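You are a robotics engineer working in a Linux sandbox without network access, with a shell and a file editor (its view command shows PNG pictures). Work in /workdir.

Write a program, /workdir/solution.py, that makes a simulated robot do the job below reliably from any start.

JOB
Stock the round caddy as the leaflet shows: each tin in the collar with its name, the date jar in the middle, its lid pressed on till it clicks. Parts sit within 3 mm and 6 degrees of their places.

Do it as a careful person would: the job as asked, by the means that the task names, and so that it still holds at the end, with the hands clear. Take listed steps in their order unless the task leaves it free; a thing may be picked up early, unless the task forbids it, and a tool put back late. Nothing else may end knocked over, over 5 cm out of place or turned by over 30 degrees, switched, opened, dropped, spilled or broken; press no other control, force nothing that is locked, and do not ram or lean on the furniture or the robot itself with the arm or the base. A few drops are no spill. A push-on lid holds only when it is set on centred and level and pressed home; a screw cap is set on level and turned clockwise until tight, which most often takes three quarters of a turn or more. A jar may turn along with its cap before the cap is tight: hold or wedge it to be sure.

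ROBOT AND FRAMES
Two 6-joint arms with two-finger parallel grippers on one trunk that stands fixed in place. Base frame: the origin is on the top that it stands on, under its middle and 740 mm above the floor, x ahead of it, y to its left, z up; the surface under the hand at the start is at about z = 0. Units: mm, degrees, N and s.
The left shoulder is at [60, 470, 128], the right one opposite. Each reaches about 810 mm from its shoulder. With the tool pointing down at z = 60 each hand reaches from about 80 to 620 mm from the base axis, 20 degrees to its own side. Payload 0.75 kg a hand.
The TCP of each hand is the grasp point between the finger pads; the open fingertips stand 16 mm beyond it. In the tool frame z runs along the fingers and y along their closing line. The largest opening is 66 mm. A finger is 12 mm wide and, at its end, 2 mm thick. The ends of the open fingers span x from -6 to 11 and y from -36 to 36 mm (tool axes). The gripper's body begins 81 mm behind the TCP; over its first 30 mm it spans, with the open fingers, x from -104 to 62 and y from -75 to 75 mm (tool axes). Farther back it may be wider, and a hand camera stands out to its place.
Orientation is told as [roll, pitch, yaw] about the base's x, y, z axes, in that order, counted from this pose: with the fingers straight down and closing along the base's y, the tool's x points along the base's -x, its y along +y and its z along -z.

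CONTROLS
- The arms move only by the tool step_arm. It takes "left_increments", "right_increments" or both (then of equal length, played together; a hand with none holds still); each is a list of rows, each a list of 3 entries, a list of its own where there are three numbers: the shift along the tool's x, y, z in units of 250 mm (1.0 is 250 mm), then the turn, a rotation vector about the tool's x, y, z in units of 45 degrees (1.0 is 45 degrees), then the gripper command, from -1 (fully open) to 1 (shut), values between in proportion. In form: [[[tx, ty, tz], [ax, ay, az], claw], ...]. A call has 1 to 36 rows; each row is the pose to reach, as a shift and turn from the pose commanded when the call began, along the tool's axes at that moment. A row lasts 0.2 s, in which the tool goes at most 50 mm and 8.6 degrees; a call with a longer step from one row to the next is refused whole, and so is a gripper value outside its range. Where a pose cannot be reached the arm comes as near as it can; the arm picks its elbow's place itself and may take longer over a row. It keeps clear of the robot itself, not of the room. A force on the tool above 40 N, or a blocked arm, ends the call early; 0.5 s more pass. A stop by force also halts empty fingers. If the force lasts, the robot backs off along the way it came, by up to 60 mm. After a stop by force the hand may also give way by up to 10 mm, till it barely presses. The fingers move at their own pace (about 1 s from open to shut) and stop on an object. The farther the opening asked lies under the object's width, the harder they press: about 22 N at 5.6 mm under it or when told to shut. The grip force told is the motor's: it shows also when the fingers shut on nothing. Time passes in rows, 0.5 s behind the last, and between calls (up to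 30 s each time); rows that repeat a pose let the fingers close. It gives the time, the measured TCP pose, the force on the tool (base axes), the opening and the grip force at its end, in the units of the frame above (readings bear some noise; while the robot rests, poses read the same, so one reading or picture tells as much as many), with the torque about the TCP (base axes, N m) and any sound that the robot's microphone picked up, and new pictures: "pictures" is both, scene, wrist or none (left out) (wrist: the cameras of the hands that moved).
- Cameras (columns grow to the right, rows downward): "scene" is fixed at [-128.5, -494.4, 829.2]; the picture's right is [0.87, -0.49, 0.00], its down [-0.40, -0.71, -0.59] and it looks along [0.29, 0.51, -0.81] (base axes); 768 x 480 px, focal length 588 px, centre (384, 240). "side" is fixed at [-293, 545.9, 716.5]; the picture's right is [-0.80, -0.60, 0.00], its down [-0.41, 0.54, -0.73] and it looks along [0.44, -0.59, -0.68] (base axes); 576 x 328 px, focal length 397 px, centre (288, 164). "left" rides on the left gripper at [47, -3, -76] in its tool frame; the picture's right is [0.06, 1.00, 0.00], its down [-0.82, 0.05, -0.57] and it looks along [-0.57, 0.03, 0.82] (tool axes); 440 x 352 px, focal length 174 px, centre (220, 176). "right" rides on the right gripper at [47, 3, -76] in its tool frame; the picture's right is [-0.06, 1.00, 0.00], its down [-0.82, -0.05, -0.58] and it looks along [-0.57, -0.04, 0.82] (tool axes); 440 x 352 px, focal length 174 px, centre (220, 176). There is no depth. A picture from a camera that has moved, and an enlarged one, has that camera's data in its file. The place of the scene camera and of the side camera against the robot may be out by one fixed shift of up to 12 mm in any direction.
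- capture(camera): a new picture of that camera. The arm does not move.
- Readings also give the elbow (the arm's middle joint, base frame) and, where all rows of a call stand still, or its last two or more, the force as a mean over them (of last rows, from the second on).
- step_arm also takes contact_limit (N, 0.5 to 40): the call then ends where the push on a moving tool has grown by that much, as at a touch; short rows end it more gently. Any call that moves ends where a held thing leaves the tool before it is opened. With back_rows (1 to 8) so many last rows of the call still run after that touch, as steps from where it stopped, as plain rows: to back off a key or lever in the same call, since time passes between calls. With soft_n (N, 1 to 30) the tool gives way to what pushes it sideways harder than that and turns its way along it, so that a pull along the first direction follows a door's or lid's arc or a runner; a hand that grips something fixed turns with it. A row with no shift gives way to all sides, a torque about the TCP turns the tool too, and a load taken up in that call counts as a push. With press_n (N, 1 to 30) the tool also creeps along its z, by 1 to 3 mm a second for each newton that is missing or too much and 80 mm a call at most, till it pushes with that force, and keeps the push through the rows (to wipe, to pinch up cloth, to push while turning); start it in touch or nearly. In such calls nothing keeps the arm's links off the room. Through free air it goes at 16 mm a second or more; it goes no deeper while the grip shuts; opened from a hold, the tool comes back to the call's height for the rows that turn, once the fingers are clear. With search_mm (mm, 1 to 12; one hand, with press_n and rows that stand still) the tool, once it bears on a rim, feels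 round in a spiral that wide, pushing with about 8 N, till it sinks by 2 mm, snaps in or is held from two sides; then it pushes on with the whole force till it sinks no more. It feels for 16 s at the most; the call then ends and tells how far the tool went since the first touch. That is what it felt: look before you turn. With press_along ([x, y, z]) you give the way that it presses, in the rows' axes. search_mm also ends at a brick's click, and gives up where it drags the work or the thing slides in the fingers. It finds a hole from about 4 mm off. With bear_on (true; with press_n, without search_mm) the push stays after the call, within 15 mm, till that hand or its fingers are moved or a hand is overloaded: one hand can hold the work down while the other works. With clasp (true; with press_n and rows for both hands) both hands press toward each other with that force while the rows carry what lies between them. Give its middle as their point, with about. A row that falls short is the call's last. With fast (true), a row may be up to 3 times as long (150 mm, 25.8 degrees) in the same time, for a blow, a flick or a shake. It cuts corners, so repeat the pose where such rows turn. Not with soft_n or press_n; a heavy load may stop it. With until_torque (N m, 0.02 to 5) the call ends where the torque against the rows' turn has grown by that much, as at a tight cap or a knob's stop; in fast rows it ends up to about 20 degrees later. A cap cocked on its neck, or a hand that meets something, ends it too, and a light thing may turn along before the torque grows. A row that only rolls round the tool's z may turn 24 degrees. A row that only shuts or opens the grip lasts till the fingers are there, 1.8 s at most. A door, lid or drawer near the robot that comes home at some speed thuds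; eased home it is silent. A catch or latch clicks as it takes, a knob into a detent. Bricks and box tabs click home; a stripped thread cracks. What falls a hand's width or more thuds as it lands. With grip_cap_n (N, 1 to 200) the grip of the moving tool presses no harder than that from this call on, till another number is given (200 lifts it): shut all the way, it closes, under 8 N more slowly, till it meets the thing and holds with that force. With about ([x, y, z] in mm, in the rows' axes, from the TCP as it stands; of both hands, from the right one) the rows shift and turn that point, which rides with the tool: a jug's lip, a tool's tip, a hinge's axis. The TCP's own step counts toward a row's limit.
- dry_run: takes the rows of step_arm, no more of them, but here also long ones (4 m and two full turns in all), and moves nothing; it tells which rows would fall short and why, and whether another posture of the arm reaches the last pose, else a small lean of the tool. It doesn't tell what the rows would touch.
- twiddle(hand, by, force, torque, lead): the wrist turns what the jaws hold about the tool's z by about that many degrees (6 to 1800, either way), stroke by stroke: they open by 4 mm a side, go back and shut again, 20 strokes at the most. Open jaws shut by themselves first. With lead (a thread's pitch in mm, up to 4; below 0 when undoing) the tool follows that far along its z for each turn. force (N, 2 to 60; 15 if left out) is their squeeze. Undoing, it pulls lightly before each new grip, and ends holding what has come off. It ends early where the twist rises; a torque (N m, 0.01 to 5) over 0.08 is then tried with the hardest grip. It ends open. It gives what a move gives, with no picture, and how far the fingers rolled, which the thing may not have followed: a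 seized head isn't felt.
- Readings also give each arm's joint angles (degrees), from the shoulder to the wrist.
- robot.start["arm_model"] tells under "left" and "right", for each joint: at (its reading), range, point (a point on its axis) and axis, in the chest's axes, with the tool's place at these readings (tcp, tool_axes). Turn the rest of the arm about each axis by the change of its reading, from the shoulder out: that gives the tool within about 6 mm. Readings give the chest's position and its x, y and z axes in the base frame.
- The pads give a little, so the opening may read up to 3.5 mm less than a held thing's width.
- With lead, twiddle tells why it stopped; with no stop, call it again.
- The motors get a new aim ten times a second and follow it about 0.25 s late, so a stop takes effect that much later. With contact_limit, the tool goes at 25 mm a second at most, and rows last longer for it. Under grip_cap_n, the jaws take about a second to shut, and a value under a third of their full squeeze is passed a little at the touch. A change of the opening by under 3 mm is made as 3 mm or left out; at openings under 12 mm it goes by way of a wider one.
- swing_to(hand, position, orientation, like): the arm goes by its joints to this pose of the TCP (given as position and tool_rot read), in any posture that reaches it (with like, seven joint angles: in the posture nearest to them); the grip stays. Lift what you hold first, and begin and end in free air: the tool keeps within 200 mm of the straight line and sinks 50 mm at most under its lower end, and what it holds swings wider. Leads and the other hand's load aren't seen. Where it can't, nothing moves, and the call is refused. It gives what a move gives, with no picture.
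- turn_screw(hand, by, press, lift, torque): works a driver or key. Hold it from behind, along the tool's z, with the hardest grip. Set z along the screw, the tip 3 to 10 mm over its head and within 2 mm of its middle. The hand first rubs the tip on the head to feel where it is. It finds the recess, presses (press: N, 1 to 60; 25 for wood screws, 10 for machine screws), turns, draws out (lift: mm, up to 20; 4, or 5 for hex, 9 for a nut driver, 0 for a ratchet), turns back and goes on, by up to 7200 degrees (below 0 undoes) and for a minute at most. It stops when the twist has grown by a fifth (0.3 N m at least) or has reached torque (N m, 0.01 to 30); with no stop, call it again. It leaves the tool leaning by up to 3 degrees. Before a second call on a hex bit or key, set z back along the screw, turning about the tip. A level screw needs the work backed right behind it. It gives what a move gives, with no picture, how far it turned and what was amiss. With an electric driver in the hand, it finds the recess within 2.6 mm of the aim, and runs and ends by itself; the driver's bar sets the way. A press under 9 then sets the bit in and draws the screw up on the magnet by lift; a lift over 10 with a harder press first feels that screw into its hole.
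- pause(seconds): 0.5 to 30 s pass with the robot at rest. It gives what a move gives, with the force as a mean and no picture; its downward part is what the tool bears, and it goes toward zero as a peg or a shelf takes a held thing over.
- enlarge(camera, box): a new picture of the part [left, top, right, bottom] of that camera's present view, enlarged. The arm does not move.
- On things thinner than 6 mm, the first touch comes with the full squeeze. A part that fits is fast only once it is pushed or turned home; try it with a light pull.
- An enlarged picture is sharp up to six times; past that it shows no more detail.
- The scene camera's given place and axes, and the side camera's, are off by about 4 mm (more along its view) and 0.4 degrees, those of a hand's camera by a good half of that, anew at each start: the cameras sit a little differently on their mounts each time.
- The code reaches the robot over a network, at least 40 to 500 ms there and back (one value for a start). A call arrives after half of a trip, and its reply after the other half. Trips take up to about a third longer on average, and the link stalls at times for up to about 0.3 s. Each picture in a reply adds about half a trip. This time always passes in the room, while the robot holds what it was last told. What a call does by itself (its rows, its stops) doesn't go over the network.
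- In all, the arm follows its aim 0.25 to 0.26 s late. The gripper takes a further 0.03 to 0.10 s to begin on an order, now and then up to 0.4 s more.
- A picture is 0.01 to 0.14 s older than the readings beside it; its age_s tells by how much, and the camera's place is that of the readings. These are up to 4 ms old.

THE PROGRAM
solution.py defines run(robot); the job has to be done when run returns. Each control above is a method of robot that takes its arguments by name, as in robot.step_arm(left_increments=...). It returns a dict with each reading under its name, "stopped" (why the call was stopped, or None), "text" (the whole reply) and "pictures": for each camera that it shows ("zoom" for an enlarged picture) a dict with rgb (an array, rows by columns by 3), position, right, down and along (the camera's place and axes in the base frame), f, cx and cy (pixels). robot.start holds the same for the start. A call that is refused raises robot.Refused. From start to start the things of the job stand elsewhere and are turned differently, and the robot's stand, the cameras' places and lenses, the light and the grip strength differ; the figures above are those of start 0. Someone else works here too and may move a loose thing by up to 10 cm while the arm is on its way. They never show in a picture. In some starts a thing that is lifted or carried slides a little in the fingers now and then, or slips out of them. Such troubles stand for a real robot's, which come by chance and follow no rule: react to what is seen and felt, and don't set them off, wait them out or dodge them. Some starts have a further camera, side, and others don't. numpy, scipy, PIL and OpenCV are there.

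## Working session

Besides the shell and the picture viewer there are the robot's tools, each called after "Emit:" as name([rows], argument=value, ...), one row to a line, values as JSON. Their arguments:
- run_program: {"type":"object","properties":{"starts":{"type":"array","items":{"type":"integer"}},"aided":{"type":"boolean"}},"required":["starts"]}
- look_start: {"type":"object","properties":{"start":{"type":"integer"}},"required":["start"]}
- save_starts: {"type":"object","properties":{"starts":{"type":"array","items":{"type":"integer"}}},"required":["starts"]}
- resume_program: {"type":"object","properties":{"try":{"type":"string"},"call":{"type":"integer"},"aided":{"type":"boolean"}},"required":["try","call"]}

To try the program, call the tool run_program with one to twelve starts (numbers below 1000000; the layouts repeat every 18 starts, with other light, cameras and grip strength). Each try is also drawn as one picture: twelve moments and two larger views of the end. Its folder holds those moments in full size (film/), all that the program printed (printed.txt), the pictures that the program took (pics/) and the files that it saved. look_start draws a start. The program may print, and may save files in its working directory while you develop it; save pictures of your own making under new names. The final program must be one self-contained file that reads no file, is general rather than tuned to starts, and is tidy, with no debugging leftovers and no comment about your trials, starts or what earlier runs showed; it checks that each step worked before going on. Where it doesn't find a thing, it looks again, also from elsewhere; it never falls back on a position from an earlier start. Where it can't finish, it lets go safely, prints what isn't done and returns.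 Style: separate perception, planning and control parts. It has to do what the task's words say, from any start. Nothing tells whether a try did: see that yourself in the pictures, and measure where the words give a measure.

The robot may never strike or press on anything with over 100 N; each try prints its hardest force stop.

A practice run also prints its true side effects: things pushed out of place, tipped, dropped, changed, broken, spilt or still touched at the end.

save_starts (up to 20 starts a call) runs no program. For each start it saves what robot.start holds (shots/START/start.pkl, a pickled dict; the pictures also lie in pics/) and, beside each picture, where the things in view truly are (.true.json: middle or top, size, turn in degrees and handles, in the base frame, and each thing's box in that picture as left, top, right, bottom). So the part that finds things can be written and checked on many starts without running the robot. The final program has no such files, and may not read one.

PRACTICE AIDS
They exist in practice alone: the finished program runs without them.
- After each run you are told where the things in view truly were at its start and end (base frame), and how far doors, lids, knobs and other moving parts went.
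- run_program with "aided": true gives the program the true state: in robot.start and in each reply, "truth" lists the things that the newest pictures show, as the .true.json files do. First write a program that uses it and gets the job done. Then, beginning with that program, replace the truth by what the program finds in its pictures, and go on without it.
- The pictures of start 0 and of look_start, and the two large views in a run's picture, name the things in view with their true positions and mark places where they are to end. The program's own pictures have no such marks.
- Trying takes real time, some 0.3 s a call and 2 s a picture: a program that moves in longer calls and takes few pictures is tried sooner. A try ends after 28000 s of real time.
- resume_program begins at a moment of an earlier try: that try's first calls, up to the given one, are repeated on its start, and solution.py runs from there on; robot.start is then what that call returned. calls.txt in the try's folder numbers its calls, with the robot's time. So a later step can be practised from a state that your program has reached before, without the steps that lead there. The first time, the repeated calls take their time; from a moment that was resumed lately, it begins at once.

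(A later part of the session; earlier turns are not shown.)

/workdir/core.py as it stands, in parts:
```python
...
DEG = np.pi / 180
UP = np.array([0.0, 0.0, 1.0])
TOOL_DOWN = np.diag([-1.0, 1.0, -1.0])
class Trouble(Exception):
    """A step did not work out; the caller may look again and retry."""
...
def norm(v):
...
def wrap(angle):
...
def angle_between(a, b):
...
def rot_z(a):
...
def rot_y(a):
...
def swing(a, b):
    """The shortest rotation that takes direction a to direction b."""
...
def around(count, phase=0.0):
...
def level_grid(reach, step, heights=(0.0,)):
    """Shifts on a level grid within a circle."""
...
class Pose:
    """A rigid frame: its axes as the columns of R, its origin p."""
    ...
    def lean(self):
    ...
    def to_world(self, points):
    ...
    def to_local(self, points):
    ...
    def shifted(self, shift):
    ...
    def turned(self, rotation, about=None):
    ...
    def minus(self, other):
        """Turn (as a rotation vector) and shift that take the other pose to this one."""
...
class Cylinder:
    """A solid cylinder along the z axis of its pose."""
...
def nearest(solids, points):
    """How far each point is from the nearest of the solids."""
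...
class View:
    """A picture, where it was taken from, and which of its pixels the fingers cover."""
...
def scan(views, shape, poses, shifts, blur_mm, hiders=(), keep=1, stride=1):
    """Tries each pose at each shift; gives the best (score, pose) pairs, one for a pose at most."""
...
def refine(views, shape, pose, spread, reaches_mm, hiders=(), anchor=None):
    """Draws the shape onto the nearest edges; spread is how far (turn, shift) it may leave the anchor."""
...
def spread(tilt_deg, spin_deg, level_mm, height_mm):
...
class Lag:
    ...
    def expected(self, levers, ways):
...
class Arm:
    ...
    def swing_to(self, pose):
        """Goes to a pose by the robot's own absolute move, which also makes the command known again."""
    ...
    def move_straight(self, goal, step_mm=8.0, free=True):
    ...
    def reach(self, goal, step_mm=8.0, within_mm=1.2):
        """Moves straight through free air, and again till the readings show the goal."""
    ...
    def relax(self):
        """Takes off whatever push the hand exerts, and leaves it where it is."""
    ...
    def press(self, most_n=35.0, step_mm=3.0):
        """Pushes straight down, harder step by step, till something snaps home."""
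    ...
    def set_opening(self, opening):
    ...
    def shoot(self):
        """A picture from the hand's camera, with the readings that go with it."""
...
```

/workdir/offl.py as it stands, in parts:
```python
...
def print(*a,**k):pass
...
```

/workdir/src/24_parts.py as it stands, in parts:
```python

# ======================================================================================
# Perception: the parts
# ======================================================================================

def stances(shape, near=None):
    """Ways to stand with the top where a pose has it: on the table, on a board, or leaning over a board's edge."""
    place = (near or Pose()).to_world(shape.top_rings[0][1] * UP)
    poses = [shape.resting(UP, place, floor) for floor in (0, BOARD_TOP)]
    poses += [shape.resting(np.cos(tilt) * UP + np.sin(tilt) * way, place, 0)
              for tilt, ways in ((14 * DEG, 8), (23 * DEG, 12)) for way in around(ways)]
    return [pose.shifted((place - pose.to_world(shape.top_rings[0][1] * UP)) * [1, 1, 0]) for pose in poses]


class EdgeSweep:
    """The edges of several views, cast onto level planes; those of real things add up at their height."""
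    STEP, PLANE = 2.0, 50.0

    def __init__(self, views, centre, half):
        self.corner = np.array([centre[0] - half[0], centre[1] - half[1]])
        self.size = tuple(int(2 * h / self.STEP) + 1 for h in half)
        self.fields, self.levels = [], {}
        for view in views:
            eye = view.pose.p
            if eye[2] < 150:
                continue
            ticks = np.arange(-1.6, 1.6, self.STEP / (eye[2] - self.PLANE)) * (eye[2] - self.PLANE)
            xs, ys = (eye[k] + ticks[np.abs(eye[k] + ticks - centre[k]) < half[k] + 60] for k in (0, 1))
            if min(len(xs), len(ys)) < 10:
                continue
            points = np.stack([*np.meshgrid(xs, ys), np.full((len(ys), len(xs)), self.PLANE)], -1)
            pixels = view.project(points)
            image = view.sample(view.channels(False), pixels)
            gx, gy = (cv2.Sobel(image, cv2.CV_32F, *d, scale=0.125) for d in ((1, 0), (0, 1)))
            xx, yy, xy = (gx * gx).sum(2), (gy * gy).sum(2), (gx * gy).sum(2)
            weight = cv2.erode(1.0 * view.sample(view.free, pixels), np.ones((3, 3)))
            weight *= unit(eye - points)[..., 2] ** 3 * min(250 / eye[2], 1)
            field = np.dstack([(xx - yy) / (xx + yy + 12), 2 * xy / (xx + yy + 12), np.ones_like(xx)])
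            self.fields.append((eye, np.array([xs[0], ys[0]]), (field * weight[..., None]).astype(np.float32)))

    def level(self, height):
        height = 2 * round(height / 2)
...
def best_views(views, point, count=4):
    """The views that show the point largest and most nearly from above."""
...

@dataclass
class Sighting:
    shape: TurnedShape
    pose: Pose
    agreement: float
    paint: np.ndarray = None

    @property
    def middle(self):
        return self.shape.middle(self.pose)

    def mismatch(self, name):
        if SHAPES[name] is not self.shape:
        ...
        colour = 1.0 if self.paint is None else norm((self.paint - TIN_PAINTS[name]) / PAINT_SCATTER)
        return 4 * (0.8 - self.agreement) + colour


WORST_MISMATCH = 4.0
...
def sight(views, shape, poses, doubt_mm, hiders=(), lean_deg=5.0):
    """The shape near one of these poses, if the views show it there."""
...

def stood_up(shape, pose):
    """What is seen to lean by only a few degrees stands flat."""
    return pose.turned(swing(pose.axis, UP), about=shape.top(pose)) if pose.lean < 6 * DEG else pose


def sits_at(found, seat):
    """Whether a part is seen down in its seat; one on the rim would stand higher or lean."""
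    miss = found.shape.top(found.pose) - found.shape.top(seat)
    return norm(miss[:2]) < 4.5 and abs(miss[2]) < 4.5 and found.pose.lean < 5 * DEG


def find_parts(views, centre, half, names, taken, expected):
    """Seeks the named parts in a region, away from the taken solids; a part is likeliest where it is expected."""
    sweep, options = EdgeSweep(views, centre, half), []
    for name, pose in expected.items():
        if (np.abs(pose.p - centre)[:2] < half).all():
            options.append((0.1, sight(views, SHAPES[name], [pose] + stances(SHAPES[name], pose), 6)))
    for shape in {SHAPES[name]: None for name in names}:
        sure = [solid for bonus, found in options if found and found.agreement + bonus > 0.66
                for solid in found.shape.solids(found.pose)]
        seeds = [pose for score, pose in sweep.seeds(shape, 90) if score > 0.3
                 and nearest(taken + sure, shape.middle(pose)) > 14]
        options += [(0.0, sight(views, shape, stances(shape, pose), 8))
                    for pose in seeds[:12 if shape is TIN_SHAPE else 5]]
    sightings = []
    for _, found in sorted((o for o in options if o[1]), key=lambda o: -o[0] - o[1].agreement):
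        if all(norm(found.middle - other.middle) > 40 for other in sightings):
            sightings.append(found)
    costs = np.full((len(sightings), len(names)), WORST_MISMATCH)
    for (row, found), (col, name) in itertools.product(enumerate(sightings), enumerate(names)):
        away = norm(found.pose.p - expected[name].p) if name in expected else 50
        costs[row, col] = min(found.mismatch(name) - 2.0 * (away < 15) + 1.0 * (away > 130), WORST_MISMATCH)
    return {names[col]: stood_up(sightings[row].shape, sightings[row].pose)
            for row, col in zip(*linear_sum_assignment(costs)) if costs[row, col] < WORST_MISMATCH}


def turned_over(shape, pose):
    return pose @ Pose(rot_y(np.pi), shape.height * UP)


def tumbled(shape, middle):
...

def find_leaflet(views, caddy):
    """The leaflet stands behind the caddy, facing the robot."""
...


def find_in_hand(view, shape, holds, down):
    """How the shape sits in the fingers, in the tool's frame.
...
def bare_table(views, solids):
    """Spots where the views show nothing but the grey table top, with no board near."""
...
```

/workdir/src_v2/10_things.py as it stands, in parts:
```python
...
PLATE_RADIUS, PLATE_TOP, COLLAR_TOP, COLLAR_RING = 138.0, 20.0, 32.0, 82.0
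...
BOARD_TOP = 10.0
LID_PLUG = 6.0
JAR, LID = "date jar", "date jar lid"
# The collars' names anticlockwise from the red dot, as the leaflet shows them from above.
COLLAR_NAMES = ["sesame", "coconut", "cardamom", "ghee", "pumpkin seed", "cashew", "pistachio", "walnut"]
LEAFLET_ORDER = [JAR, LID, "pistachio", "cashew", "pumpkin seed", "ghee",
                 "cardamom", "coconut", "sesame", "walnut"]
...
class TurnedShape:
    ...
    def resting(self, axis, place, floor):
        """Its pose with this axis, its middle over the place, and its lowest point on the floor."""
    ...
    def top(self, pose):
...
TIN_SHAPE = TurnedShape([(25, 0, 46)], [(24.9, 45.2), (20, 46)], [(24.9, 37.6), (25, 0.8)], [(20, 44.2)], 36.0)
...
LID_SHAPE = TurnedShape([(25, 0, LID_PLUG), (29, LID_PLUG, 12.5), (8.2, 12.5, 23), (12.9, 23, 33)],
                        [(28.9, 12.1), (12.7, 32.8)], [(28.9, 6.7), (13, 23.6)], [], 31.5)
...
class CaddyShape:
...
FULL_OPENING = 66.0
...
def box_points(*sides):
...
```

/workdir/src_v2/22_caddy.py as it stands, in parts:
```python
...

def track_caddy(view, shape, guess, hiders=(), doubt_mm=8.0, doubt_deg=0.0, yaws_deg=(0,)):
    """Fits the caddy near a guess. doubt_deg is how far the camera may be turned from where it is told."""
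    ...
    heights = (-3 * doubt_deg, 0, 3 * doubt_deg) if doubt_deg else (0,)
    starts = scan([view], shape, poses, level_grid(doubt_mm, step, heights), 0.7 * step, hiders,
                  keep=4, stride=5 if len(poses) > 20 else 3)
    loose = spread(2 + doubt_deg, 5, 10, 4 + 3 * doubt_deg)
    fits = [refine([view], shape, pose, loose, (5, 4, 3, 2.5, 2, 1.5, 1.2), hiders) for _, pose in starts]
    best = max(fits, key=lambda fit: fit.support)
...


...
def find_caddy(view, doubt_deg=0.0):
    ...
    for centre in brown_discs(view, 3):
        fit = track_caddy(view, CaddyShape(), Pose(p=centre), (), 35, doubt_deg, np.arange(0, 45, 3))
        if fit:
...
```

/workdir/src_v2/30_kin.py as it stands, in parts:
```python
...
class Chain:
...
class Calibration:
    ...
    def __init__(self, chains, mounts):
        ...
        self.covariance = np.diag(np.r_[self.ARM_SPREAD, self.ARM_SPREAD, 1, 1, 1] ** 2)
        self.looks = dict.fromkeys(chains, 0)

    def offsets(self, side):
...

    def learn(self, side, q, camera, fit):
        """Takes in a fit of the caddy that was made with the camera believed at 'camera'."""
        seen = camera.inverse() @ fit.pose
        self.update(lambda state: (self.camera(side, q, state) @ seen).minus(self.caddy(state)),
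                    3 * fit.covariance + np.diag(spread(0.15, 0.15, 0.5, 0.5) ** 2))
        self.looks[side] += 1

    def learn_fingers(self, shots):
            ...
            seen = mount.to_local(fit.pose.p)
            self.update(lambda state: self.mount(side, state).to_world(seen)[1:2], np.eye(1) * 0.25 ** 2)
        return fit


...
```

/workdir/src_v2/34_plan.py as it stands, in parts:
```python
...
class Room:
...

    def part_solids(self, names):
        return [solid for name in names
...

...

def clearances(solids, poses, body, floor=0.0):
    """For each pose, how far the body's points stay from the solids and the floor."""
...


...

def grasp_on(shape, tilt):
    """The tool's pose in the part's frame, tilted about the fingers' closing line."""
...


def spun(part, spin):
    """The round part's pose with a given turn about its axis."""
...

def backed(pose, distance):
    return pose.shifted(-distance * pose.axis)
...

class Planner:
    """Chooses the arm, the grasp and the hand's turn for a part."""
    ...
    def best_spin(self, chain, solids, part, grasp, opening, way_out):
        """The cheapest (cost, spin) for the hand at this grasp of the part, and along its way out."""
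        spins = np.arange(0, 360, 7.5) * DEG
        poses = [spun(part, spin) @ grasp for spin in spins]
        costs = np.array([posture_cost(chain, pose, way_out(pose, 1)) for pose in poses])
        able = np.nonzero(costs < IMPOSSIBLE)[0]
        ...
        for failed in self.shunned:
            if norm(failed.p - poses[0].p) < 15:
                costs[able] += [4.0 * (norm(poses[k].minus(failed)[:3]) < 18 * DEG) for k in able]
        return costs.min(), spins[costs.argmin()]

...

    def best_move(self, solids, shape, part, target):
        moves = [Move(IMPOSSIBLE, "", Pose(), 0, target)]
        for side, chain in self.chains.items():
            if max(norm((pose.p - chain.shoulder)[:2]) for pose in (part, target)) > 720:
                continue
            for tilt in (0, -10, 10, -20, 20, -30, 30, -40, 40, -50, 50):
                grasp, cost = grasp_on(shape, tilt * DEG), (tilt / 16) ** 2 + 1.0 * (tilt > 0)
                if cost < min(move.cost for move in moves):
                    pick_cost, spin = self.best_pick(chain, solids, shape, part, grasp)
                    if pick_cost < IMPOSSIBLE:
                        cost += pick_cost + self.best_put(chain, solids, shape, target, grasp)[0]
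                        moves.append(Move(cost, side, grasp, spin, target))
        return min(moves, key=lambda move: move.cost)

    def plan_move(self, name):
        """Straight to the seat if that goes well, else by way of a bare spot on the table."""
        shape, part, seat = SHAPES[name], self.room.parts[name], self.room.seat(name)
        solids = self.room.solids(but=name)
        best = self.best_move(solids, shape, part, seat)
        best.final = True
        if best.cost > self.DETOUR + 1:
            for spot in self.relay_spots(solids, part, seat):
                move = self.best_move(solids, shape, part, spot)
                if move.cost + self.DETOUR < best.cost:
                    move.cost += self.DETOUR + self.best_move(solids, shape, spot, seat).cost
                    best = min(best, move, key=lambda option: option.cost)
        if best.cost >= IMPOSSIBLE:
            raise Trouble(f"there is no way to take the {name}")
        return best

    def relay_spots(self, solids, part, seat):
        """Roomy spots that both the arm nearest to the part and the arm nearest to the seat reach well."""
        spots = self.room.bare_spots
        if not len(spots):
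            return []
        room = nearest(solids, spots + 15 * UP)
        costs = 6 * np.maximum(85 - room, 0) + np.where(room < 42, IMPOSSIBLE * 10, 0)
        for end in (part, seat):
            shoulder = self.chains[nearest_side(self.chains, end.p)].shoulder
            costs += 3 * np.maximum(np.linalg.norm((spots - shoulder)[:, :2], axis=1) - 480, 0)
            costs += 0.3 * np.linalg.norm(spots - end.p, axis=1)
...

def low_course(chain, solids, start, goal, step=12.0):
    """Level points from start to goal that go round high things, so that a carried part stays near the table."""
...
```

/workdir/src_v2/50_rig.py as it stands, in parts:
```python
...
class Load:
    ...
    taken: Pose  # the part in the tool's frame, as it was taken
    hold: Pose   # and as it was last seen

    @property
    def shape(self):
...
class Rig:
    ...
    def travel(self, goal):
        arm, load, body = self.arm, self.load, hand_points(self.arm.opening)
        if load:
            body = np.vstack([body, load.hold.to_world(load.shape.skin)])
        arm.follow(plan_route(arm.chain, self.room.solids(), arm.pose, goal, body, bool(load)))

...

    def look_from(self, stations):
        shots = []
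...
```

```bash
cd /workdir && python3 - <<'EOF'
def sub(f,a,b):
    s=open(f).read();assert s.count(a)==1,(f,a,s.count(a));open(f,'w').write(s.replace(a,b))
def between(f,a,b,new):
    s=open(f).read();i=s.index(a);j=s.index(b,i) if b else len(s);open(f,'w').write(s[:i]+new+s[j:])

f='src/24_parts.py'
between(f,"def stood_up(","def find_leaflet(",'''def stood_up(shape, pose):
    """What is seen to lean by only a few degrees stands flat."""
    return pose.turned(swing(pose.axis, UP), about=shape.top(pose)) if pose.lean < 6 * DEG else pose


def sits_at(shape, pose, seat):
    """Whether a part is down in its seat; one on the rim would stand higher or lean."""
    miss = shape.top(pose) - shape.top(seat)
    return norm(miss[:2]) < 4.5 and abs(miss[2]) < 4.5 and pose.lean < 5 * DEG


def turned_over(shape, pose):
    return pose @ Pose(rot_y(np.pi), shape.height * UP)


def tumbled(shape, middle):
    """The shape about its middle, with its axis pointing every way."""
    axes = [np.cos(tilt) * UP + np.sin(tilt) * way for tilt in np.linspace(0, np.pi, 9)
            for way in around(max(round(16 * np.sin(tilt)), 1))]
    return [Pose(swing(UP, axis), middle - 0.5 * shape.height * axis) for axis in axes]


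def sight_fallen(views, shape, centre, half, caddy, taken):
    """Sightings of a shape that may have come to rest in any way, on the table or on the caddy."""
    seeds, cells = [], box_points((-48, 48, 25), (-48, 48, 25), (0, 70, 8))
    for tile in itertools.product(*(np.arange(50 - h, h, 100) for h in half)):
        place = np.r_[centre[:2] + tile, 0.5 * shape.height]
        on_caddy = np.linalg.norm((place + cells - caddy.p)[:, :2], axis=1) < PLATE_RADIUS
        borne = np.where(on_caddy, np.isin(cells[:, 2], (20, 30, 40, 70)), cells[:, 2] <= BOARD_TOP)
        shifts, near = cells[borne & (nearest(taken, place + cells) > 12)], best_views(views, place)
        if len(shifts) and len(near) > 1:
            seeds += scan(near, shape, tumbled(shape, place), shifts, 3.0, keep=5, stride=2)
    return [sight(views, shape, [start], 6, taken) for _, pose in sorted(seeds, key=lambda seed: -seed[0])[:16]
            for start in (pose, turned_over(shape, pose))]


def find_parts(views, centre, half, names, taken, expected, fallen=()):
    """Seeks the named parts in a region, away from the taken solids; a part is likeliest where it is expected."""
    sweep, options = EdgeSweep(views, centre, half), [(0.0, found) for found in fallen]
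    for name, pose in expected.items():
        if (np.abs(pose.p - centre)[:2] < half).all():
            options.append((0.1, sight(views, SHAPES[name], [pose] + stances(SHAPES[name], pose), 6)))
    for shape in {SHAPES[name]: None for name in names}:
        sure = [solid for bonus, found in options if found and found.agreement + bonus > 0.66
                for solid in found.shape.solids(found.pose)]
        seeds = [pose for score, pose in sweep.seeds(shape, 90) if score > 0.3
                 and nearest(taken + sure, shape.middle(pose)) > 14]
        options += [(0.0, sight(views, shape, stances(shape, pose), 8))
                    for pose in seeds[:12 if shape is TIN_SHAPE else 5]]
    sightings = []
    for _, found in sorted((o for o in options if o[1]), key=lambda o: -o[0] - o[1].merit):
        if all(norm(found.middle - other.middle) > 40 for other in sightings):
            sightings.append(found)
    costs = np.full((len(sightings), len(names)), WORST_MISMATCH)
    for (row, found), (col, name) in itertools.product(enumerate(sightings), enumerate(names)):
        away = norm(found.pose.p - expected[name].p) if name in expected else 50
        costs[row, col] = min(found.mismatch(name) - 2.0 * (away < 15) + 1.0 * (away > 130), WORST_MISMATCH)
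    return {names[col]: stood_up(sightings[row].shape, sightings[row].pose)
            for row, col in zip(*linear_sum_assignment(costs)) if costs[row, col] < WORST_MISMATCH}


''')
sub(f,'''    def mismatch(self, name):''','''    @property
    def merit(self):
        return self.agreement - 0.04 * (self.pose.lean > FALLEN)

    def mismatch(self, name):''')
sub(f,"return 4 * (0.8 - self.agreement) + colour","return 4 * (0.8 - self.merit) + colour")
sub('src/10_things.py',"LID_PLUG = 6.0\n","LID_PLUG = 6.0\nFALLEN = 40 * DEG  # a part that leans farther has fallen over\n")

f='src/30_kin.py'
sub(f,"        self.looks = dict.fromkeys(chains, 0)\n","")
sub(f,"        self.looks[side] += 1\n","")

f='src/34_plan.py'
between(f,"def grasp_on(","def spun(",'''def grasp_on(shape, tilt, back):
    """The tool's pose in the part's frame, tilted about the fingers' closing line and drawn back."""
    height = shape.height / 2 + (shape.grip_height - shape.height / 2) * np.clip(1.6 * np.cos(tilt), -1, 1)
    return backed(Pose(rot_y(tilt) @ TOOL_DOWN, height * UP), back)


def grasps(shape, part, target):
    """The (cost, grasp) pairs under which the tool points downward at both poses, cheapest first."""
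    leans = np.array([part.lean, target.lean]) / DEG
    most = 50 if shape is LID_SHAPE else 180
    options = [(((abs(tilt) - leans[1]) / 16) ** 2 + (tilt > 0) + back / 3, grasp_on(shape, tilt * DEG, back))
               for tilt in range(-most, most + 1, 10) if np.abs(abs(tilt) - leans).max() <= 56
               for back in ((5, 12) if part.lean > FALLEN else (0,))]
    return sorted(options, key=lambda option: option[0])


def rests(shape, spot):
    """Ways to leave a part on a spot: upright, or on its side."""
    return [Pose(p=spot)] + [shape.resting(axis, spot, 0) for axis in around(6)]


''')
between(f,"@dataclass\nclass Move:","class Planner:",'''@dataclass
class Move:
    """One arm takes a part to a target, which is its seat or a spot to leave it for another grasp."""
    cost: float
    side: str = ""
    tool: Pose = None  # at the grasp
    hold: Pose = None  # the part in the tool's frame
    target: Pose = None
    final: bool = False


''')
sub(f,'''        """The cheapest (cost, spin) for the hand at this grasp of the part, and along its way out."""
        spins = np.arange(0, 360, 7.5) * DEG
        poses = [spun(part, spin) @ grasp for spin in spins]
''','''        """The cheapest (cost, tool pose) of this grasp spun about the part, with the hand's way out."""
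        poses = [Pose(part.R @ rot_z(spin * DEG), part.p) @ grasp for spin in np.arange(0, 360, 7.5)]
''')
between(f,"def spun(","def backed(","")
sub(f,'''            if norm(failed.p - poses[0].p) < 15:
                costs[able] += [4.0 * (norm(poses[k].minus(failed)[:3]) < 18 * DEG) for k in able]
        return costs.min(), spins[costs.argmin()]''','''            if norm(failed.p - poses[0].p) < 25:
                costs[able] += [4.0 * (norm(poses[k].minus(failed)[:3]) < 18 * DEG) for k in able]
        return costs.min(), poses[costs.argmin()]''')
between(f,"    def best_move(","def low_course(",'''    def best_move(self, solids, shape, part, target):
        best = Move(IMPOSSIBLE)
        for side, chain in self.chains.items():
            if max(norm((pose.p - chain.shoulder)[:2]) for pose in (part, target)) > 720:
                continue
            for cost, grasp in grasps(shape, part, target):
                if cost < best.cost:
                    pick_cost, tool = self.best_pick(chain, solids, shape, part, grasp)
                    if cost + pick_cost < best.cost:
                        cost += pick_cost + self.best_put(chain, solids, shape, target, grasp)[0]
                        best = min(best, Move(cost, side, tool, grasp.inverse(), target), key=lambda move: move.cost)
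        return best

    def plan_move(self, name):
        """Straight to the seat if that goes well, else by way of a bare spot; a fallen part is stood up there."""
        shape, part, seat = SHAPES[name], self.room.parts[name], self.room.seat(name)
        solids, fallen = self.room.solids(but=name), part.lean > FALLEN
        best = self.best_move(solids, shape, part, seat)
        best.cost, best.final = best.cost + 30 * fallen, True
        ends = [(self.chains[nearest_side(self.chains, end.p)], end.p) for end in (part, seat)]
        for spot in self.bare_spots(solids, ends) if best.cost > self.DETOUR + 1 else ():
            for rest in rests(shape, spot)[:None if fallen else 1]:
                move = self.best_move(solids, shape, part, rest)
                if move.cost + self.DETOUR < best.cost:
                    onward = self.best_move(solids, shape, rest, Pose(p=spot) if rest.lean > FALLEN else seat).cost
                    move.cost += self.DETOUR + (self.DETOUR + min(onward, 100) if rest.lean > FALLEN else onward)
                    best = min(best, move, key=lambda option: option.cost)
        if best.cost >= IMPOSSIBLE:
            raise Trouble(f"there is no way to take the {name}")
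        return best

    def plan_rest(self, chain, tool, shape, hold):
        """Where and how to leave a held part that cannot go to its seat as it is held."""
        solids = self.room.solids()
        options = [(self.best_put(chain, solids, shape, rest, hold.inverse())[0] + 50 * (rest.lean > FALLEN), rest)
                   for spot in self.bare_spots(solids, [(chain, tool.p)]) for rest in rests(shape, spot)]
        cost, rest = min(options, key=lambda option: option[0], default=(IMPOSSIBLE, None))
        if cost >= IMPOSSIBLE:
            raise Trouble("there is no bare spot within reach")
        return rest

    def bare_spots(self, solids, ends):
        """Roomy spots that lie near each of these (arm, place) pairs."""
        spots = self.room.bare_spots
        room = nearest(solids, spots + 15 * UP)
        costs = 6 * np.maximum(85 - room, 0) + np.where(room < 42, np.inf, 0)
        for chain, place in ends:
            costs += 3 * np.maximum(np.linalg.norm((spots - chain.shoulder)[:, :2], axis=1) - 480, 0)
            costs += 0.3 * np.linalg.norm(spots - place, axis=1)
        chosen = []
        while len(chosen) < 3 and np.isfinite(costs).any():
            chosen.append(spots[costs.argmin()])
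            costs[np.linalg.norm(spots - chosen[-1], axis=1) < 70] = np.inf
        return chosen


''')
sub(f,'''    def part_solids(self, names):''','''    def mark_seated(self, name):
        self.seated.add(name)
        self.parts.pop(name, None)

    def part_solids(self, names):''')

f='src/50_rig.py'
sub(f,'''    hold: Pose   # and as it was last seen
''','''    hold: Pose   # and as it was last seen
    troubles: int = 0
''')
sub(f,'''        if load:
            body = np.vstack([body, load.hold.to_world(load.shape.skin)])
''','''        body = np.vstack([body, load.hold.to_world(load.shape.skin) if load else body[body[:, 2] > 0] + [0, 0, 9]])
''')
between(f,"    def look_from(",None,'''    def get_clear(self):
        """Frees the hand from where a move has failed, and notes whether its load is gone."""
        arm = self.arm
        if self.load and abs(arm.opening + 1.5 - self.load.shape.grip_width) > 6:
            self.load = None
        if not self.load and arm.opening > 10:
            arm.set_opening(max(arm.opening + 6, FULL_OPENING * (1 - arm.claw) / 2))
        clear = arm.pose.shifted(20 * UP) if self.load else backed(arm.pose, 40)
        arm.move_straight(within_reach(arm.chain, clear), free=False)
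        arm.swing_to(within_reach(arm.chain, arm.pose.shifted(8 * UP)))
        if not self.load:
            arm.set_opening(FULL_OPENING)
''')

open('src/52_scout.py','w').write('''

# ======================================================================================
# Control: looking
# ======================================================================================

# Inward bearing (degrees), radius, height and lean of the hand for looking the table over.
SURVEY = [(bearing, radius, 215, 0, 8) for bearing, radius in
          ((62, 420), (40, 440), (15, 400), (12, 290), (45, 300), (76, 290), (78, 175), (38, 175), (-4, 175))]
TABLE_HALF = (360, 600)


class Scout:
    """Takes the pictures that perception needs, and keeps the room's model up to date."""

    def __init__(self, rig):
        self.rig, self.room, self.calibration = rig, rig.room, rig.calibration
        self.extra_spins = itertools.cycle((0, 35, -35))
        self.extra_spin = next(self.extra_spins)

    def change_viewpoints(self):
        self.extra_spin = next(self.extra_spins)

    def look_from(self, stations):
        shots = []
        for values in stations:
            self.rig.travel(self.rig.station(*values) @ Pose(rot_z(self.extra_spin * DEG)))
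            shots.append(self.rig.arm.shoot())
        return shots

    def views(self, shots):
        return [self.calibration.view(shot) for shot in shots]

    def sides(self):
        """Turns to both arms, beginning with the working one."""
        for side in sorted(SIDES, key=lambda side: side != self.rig.arm.side):
            yield self.rig.use(side)

    # ---- the caddy ----

    def sights_of_table(self):
        """Views of the table, from the fixed cameras first, each with how far (degrees) it may be turned."""
        robot = self.rig.robot
        names = [name for name in ("scene", "side") if name in robot.start["pictures"]]
        yield from ((View(robot.start["pictures"][name]), 0) for name in names)
        yield from ((View(robot.capture(camera=name)["pictures"][name]), 0) for name in names)
        for _, station in itertools.product(SIDES, SURVEY[:3]):
            yield from ()
        for _ in self.sides():
            yield from ((self.views(self.look_from([station]))[0], 5) for station in SURVEY[:3])

    def locate_caddy(self):
        for view, doubt_deg in self.sights_of_table():
            fit = find_caddy(view, doubt_deg)
            if fit:
                return self.calibration.reset_caddy(fit.pose)
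        raise Trouble("the caddy is nowhere to be seen")

    def caddy_stations(self):
        (bearing, away), aside = self.rig.bearing_of(self.room.caddy.p), 6 * SIDES[self.rig.arm.side]
        return [(bearing, min(away - 70, 500), 190), (bearing - aside, min(away - 30, 515), 170, 0, 0, -50),
                (bearing + aside, min(away - 30, 515), 170, 0, 0, 50), (bearing, min(away - 90, 560), 165, 0, -20),
                (bearing, min(away - 10, 470), 180, 12, 12)]

    def calibrate(self):
        """Looks at the caddy from several postures, which tells where the hand truly is."""
        shots, fits = [], 0
        for station in 2 * self.caddy_stations():
            shots += self.look_from([station])
            view = self.calibration.view(shots[-1])
            doubts = (16, 0, (-3, 0, 3)) if fits else (40, 5, range(-9, 10, 3))
            fit = track_caddy(view, CaddyShape(), self.room.caddy, *doubts)
            if fit:
                self.calibration.learn(shots[-1], view.pose, fit)
                fits += 1
            if len(shots) >= 5 and fits >= 4:
                return shots
        raise Trouble(f"the {self.rig.arm.side} hand's camera does not make out the caddy")

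    def face_caddy(self, views):
        """Settles by the red dot which collar is which."""
        turns = [round(wrap(pose.yaw - self.room.caddy.yaw) / (45 * DEG)) % 8
                 for pose in (face_red_dot(view, self.room.caddy) for view in views) if pose]
        if turns:
            self.calibration.turn_caddy(np.bincount(turns).argmax() * 45 * DEG)
        return bool(turns)

    def check_caddy(self, shot, hiders):
        """The caddy's pose as this shot from close by shows it."""
        view, shape = self.calibration.view(shot), CaddyShape(self.room.seated)
        start = scan([view], shape, [self.room.caddy], level_grid(6, 1.0), 1.0, hiders)[0][1]
        fit = refine([view], shape, start, spread(0.4, 0.6, 3, 1.5), (2.5, 2, 1.5, 1.2, 1), hiders)
        if fit.support < 0.45 or fit.count < 30:
            raise Trouble("the caddy is not where it was")
        self.calibration.loosen_caddy(0.7, 0.2 * DEG)
        self.calibration.learn(shot, view.pose, fit)
        return self.calibration.camera(shot.side, shot.q) @ view.pose.inverse() @ fit.pose

    def follow_caddy(self):
        """Looks whether the caddy has been moved, and where to."""
        for station in self.caddy_stations():
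            shot, = self.look_from([station])
            view = self.calibration.view(shot)
            fit = track_caddy(view, CaddyShape(self.room.seated), self.room.caddy, 110, 0, range(-21, 22, 3))
            if fit:
                if norm(fit.pose.minus(self.room.caddy) * [0, 0, COLLAR_RING, 1, 1, 0]) > 5:
                    self.calibration.reset_caddy(fit.pose)
                    self.calibration.learn(shot, view.pose, fit)
                    self.face_caddy(self.views(self.look_from(self.caddy_stations())))
                return
        raise Trouble("the caddy is nowhere to be seen")

    # ---- the table as a whole ----

    def get_bearings(self):
        """Finds the caddy, the leaflet, the parts and the bare spots, and calibrates both arms on the way."""
        self.locate_caddy()
        shots = []
        for _ in self.sides():
            shots += self.calibrate() + self.look_from(SURVEY)
            self.calibration.learn_fingers(shots[-len(SURVEY):])
        views = self.views(shots)
        if not self.face_caddy(views):
            raise Trouble("the caddy's red dot is nowhere to be seen")
        self.room.leaflet = find_leaflet(views, self.room.caddy)
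        self.room.bare_spots = bare_table(views, self.room.fixed)
        self.note_parts(views, WORK_CENTRE, TABLE_HALF)

    # ---- the parts ----

    def note_parts(self, views, centre, half, lost=None):
        """Takes down where the views show loose parts; the lost one may have fallen over, or onto the caddy."""
        room = self.room
        loose = [name for name in LEAFLET_ORDER if name not in room.seated]
        fallen = lost and sight_fallen(views, SHAPES[lost], centre, half, room.caddy, room.fixed + room.other_parts(lost))
        taken = [Cylinder(room.caddy, PLATE_RADIUS, 0, 130)] + room.fixed
        room.parts.update(find_parts(views, centre, half, loose, taken, room.parts, fallen or ()))

    def stations_round(self, place):
        bearing, radius = self.rig.bearing_of(place)
        aside = 85 / max(radius, 200) / DEG
        return [(np.clip(bearing + turn, -25, 95), np.clip(radius + out, 175, 500), 205, 0, 8)
                for turn, out in ((0, 20), (-aside, -50), (0, -130), (aside, -50))]

    def search(self, name, place):
        """Looks for a part round a place, if one is given, and then over the whole table."""
        self.room.parts.pop(name, None)
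        views = []
        if place is not None:
            self.rig.use(nearest_side(self.rig.chains, place))
            views += self.views(self.look_from(self.stations_round(place)))
            self.note_parts(views, place, (200, 200), name)
        if name not in self.room.parts:
            for _ in self.sides():
                views += self.views(self.look_from(SURVEY))
            self.note_parts(views, WORK_CENTRE, TABLE_HALF, name)
        if name not in self.room.parts:
            raise Trouble(f"the {name} is nowhere to be seen")

    def confirm(self, name, doubt_mm):
        """Sees to it that a loose part is still where it was noted, and takes its place down more exactly."""
        shape, pose, views = SHAPES[name], self.room.parts[name], self.views([self.rig.arm.shoot()])
        poses, lean_deg = ([pose, turned_over(shape, pose)], 3.0) if pose.lean > FALLEN else ([pose], 1.0)
        found = sight(views, shape, poses, doubt_mm, self.room.other_parts(name), lean_deg)
        if found is None or found.mismatch(name) > WORST_MISMATCH + 1:
            raise Trouble(f"the {name} is not where it was")
        self.room.parts[name] = stood_up(shape, found.pose)

    def check_hold(self, shot):
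        load = self.rig.load
        found = find_in_hand(self.calibration.view(shot, from_tool=True), load.shape,
                             [load.taken, load.hold], -UP @ self.rig.arm.pose.R)
        if found.agreement < 0.28 or shot.opening < load.shape.grip_width - 12:
            raise Trouble(f"the {load.name} does not sit between the fingers")
        load.hold = found.pose

    def sees_seated(self, name, shots, caddy):
        """Whether the shots show the part in its seat."""
        shape, seat = SHAPES[name], self.room.seat(name, caddy)
        found = sight(self.views(shots), shape, [seat], 4, self.room.other_parts(name, JAR if name == LID else name))
        return bool(found) and found.mismatch(name) < WORST_MISMATCH + 1 and sits_at(shape, found.pose, seat)

    def check_seated(self, name):
        """Sees to it that a part that has just been let go sits in its seat."""
        shot = self.rig.arm.shoot()
        if not self.sees_seated(name, [shot], self.check_caddy(shot, SHAPES[name].solids(self.room.seat(name)))):
            raise Trouble(f"the {name} is not seen in its place")

    def inspect(self):
        """Looks the stocked caddy over from above, and strikes off what is not seen in its seat."""
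        self.follow_caddy()
        shots = self.look_from(self.caddy_stations()[:3])
        hidden_by_lid = {JAR} if LID in self.room.seated else set()
        self.room.seated -= {name for name in self.room.seated - hidden_by_lid
                             if not self.sees_seated(name, shots, self.room.caddy)}
''')
sub('src/52_scout.py','''        for _, station in itertools.product(SIDES, SURVEY[:3]):
            yield from ()
''','')
f='src/30_kin.py'
sub(f,"def learn(self, side, q, camera, fit):","def learn(self, shot, camera, fit):")
sub(f,"(self.camera(side, q, state) @ seen).minus","(self.camera(shot.side, shot.q, state) @ seen).minus")
sub(f,"np.eye(1) * 0.25 ** 2)\n        return fit\n","np.eye(1) * 0.25 ** 2)\n")
f='src/22_caddy.py'
sub(f,"def track_caddy(view, shape, guess, hiders=(), doubt_mm=8.0, doubt_deg=0.0, yaws_deg=(0,)):","def track_caddy(view, shape, guess, doubt_mm, doubt_deg, yaws_deg):")
sub(f,"0.7 * step, hiders,\n","0.7 * step,\n")
sub(f,"1.5, 1.2), hiders) for","1.5, 1.2)) for")
sub(f,"Pose(p=centre), (), 35,","Pose(p=centre), 35,")
f='src/34_plan.py'
between(f,"    def part_solids(","def clearances(",'''    def other_parts(self, *but):
        """The solids of all parts but these."""
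        return [solid for name in LEAFLET_ORDER if name not in but and (name in self.seated or name in self.parts)
                for solid in SHAPES[name].solids(self.seat(name) if name in self.seated else self.parts[name])]

    def solids(self, but=None):
        """All that stands in the way, except for one part."""
        caddy = [Cylinder(self.caddy, PLATE_RADIUS, 0, PLATE_TOP), Cylinder(self.caddy, COLLAR_RING + 29, 0, COLLAR_TOP)]
        return self.fixed + [self.leaflet] * bool(self.leaflet) + caddy + self.other_parts(but)


''')

open('src/54_job.py','w').write('''

# ======================================================================================
# Control: the job
# ======================================================================================

# Where a part is offered to its seat, one after the other, while it stays standing on the rim.
# x points to the arm's shoulder: a soft arm drifts a little outward as it goes down.
OFFERS = np.vstack([np.zeros(3), 1.5 * around(4), 3.0 * around(8)]) + [0.8, 0, 0]


class Job:
    """Picks each part up and seats it, and looks again after whatever did not work out."""
    TRIES = 14

    def __init__(self, robot):
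        self.rig = Rig(robot)
        self.room, self.scout = self.rig.room, Scout(self.rig)
        self.planner = Planner(self.rig.chains, self.room)
        self.lid_clicked = False
        self.last_seen = {}  # name: the place round which to look for a part that has gone missing

    # ---- picking up ----

    def approach(self, name):
        """Brings the open hand before the part, and plans anew if from there it is seen to lie otherwise."""
        for _ in range(3):
            move, noted = self.planner.plan_move(name), self.room.parts[name]
            arm = self.rig.use(move.side)
            arm.set_opening(open_for(SHAPES[name]))
            self.rig.travel(within_reach(arm.chain, backed(move.tool, LOOK_BACK)))
            self.scout.confirm(name, 9)
            if angle_between(noted.axis, self.room.parts[name].axis) < 20 * DEG:
                return move
        raise Trouble(f"it is unclear how the {name} lies")

    def close_in(self, name, move):
        """Centres the open fingers just before the part; gives the pose for the grasp."""
        def grasp():
            return tool_for(move.tool, move.hold, self.room.parts[name])

        arm = self.rig.arm
        for _ in range(3):
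            arm.reach(backed(grasp(), NEAR_BACK), within_mm=1.6)
            self.scout.confirm(name, 5)
            if angle_between(grasp().axis, move.tool.axis) > 30 * DEG:
                raise Trouble(f"it is unclear how the {name} lies")
            if norm(arm.pose.to_local(grasp().p)[:2] * [0.5, 1]) < 1.5:
                break
        return grasp()

    def pick_up(self, name):
        move = self.approach(name)
        grasp, arm = self.close_in(name, move), self.rig.arm
        self.planner.shunned.append(grasp)
        arm.move_straight(grasp, 5, free=False)
        if norm(arm.pose.p - grasp.p) > 7:
            raise Trouble(f"the fingers do not get round the {name}")
        arm.set_opening(0)
        if abs(arm.opening + 1.5 - SHAPES[name].grip_width) > 4:
            raise Trouble(f"the fingers did not shut on the {name}")
        self.planner.shunned.pop()
        hold = squared(arm.pose.inverse() @ self.room.parts.pop(name))
        self.rig.load = Load(name, move, hold, hold)
        self.rig.rise(18, 5)

    # ---- putting down ----

    def carry_to(self, target, height):
        arm, load = self.rig.arm, self.rig.load
        cost, tool = self.planner.best_put(arm.chain, self.room.solids(), load.shape, target, load.hold.inverse())
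        if cost >= IMPOSSIBLE:
            raise Trouble(f"there is no way to put the {load.name} down")
        self.rig.travel(tool.shifted(height * UP))

    def line_up(self, offset):
        """Brings the held part upright to this offset from its seat; gives the seat."""
        arm, load = self.rig.arm, self.rig.load
        for _ in range(7):
            shot = arm.shoot()
            self.scout.check_hold(shot)
            seat = self.room.seat(load.name, self.scout.check_caddy(shot, load.shape.solids(arm.pose @ load.hold)))
            part = arm.pose @ load.hold
            miss = part.p - seat.p - offset
            if norm(miss[:2]) < 0.8 and abs(miss[2]) < 2.5 and part.lean < 1.2 * DEG:
                break
            arm.reach(tool_for(arm.pose, load.hold, seat.shifted(offset)), 4, 0.6)
        return seat

    def lower_onto(self, target):
        """Lowers the held part till it stands; gives how far it stays over the target."""
        arm, hold = self.rig.arm, self.rig.load.hold
        arm.move_straight(tool_for(arm.pose, hold, target.shifted(-2 * UP)), 3, free=False)
        return (arm.pose @ hold).p[2] - target.p[2]

    def let_go(self, target):
        arm, load = self.rig.arm, self.rig.load
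        arm.relax()
        self.rig.load, self.room.parts[load.name] = None, target
        arm.set_opening(loosened(load.shape))
        self.rig.rise(42, 7)

    def set_aside(self, rest):
        arm, load = self.rig.arm, self.rig.load
        self.carry_to(rest, 16)
        arm.reach(tool_for(arm.pose, load.hold, rest.shifted(8 * UP)), 4)
        if self.lower_onto(rest) > 12:
            raise Trouble(f"something is in the way of the {load.name}")
        self.let_go(rest)

    def put_away(self):
        arm, load = self.rig.arm, self.rig.load
        self.set_aside(self.planner.plan_rest(arm.chain, arm.pose, load.shape, load.hold))

    def put_down_here(self):
        """Lowers the load step by step onto whatever is under it."""
        arm, height = self.rig.arm, np.inf
        while arm.pose.p[2] < height - 3:
            height = arm.pose.p[2]
            self.rig.rise(-8, 4, free=False)
        self.let_go(arm.pose @ self.rig.load.hold)

    def offer(self, offset, depth):
        """Lowers the load at this offset from its seat, and presses if it is the lid; gives whether it went home."""
        arm = self.rig.arm
        seat = self.line_up(offset + (depth + 6) * UP)
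        arm.sounds.clear()
        home = self.lower_onto(seat.shifted(offset)) < 6
        if home and self.rig.load.name == LID:
            arm.press()
            home = self.lid_clicked = arm.heard_snap
        if not home:
            arm.relax()
            self.rig.rise(seat.p[2] + depth + 6 - (arm.pose @ self.rig.load.hold).p[2], 4, free=False)
        return home

    def seat_load(self):
        name, arm = self.rig.load.name, self.rig.arm
        depth = LID_PLUG if name == LID else COLLAR_TOP - PLATE_TOP
        self.carry_to(self.room.seat(name), depth + 16)
        inward = rot_z(arm.q[0] + np.pi)
        if not any(self.offer(inward @ offset, depth) for offset in OFFERS):
            self.rig.load.troubles += 1
            raise Trouble(f"the {name} does not go down into its place")
        self.let_go(self.room.seat(name))
        self.scout.check_seated(name)
        self.room.mark_seated(name)

    # ---- the whole job ----

    def advance(self, name):
        """Takes one part one move farther: to its seat, or to a spot from which it can get there."""
        if not self.rig.load:
            if name not in self.room.parts:
                self.scout.search(name, self.last_seen.pop(name, None))
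            if sits_at(SHAPES[name], self.room.parts[name], self.room.seat(name)) and (name != LID or self.lid_clicked):
                return self.room.mark_seated(name)
            self.pick_up(name)
        self.scout.check_hold(self.rig.arm.shoot())
        if self.rig.load.move.final:
            self.seat_load()
        else:
            self.set_aside(self.rig.load.move.target)

    def recover(self, name):
        """Gets the hand clear after a trouble. A load is tried once more, and then put down to be taken anew."""
        rig = self.rig
        if rig.load or name in self.room.parts:
            self.last_seen[name] = (rig.arm.pose if rig.load else self.room.parts[name]).p * [1, 1, 0]
        rig.get_clear()
        if rig.load:
            rig.load.troubles += 1
            if rig.load.troubles < 2:
                return
            self.put_away() if rig.load.troubles < 5 else self.put_down_here()
            self.last_seen[name] = self.room.parts[name].p * [1, 1, 0]
        self.scout.follow_caddy()
        self.room.parts.pop(name, None)

    def persist(self, step, recover, done):
        """Repeats a step till it is done, with a recovery after each trouble."""
        upset = False
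        for attempt in range(self.TRIES):
            try:
                if upset:
                    recover()
                upset = False
                step()
                if done():
                    return
            except Trouble as trouble:
                print(f"Looking again: {trouble}.")
                upset = True
        raise Trouble("nothing has helped")
''')
EOF
```

```text
(no output)
```

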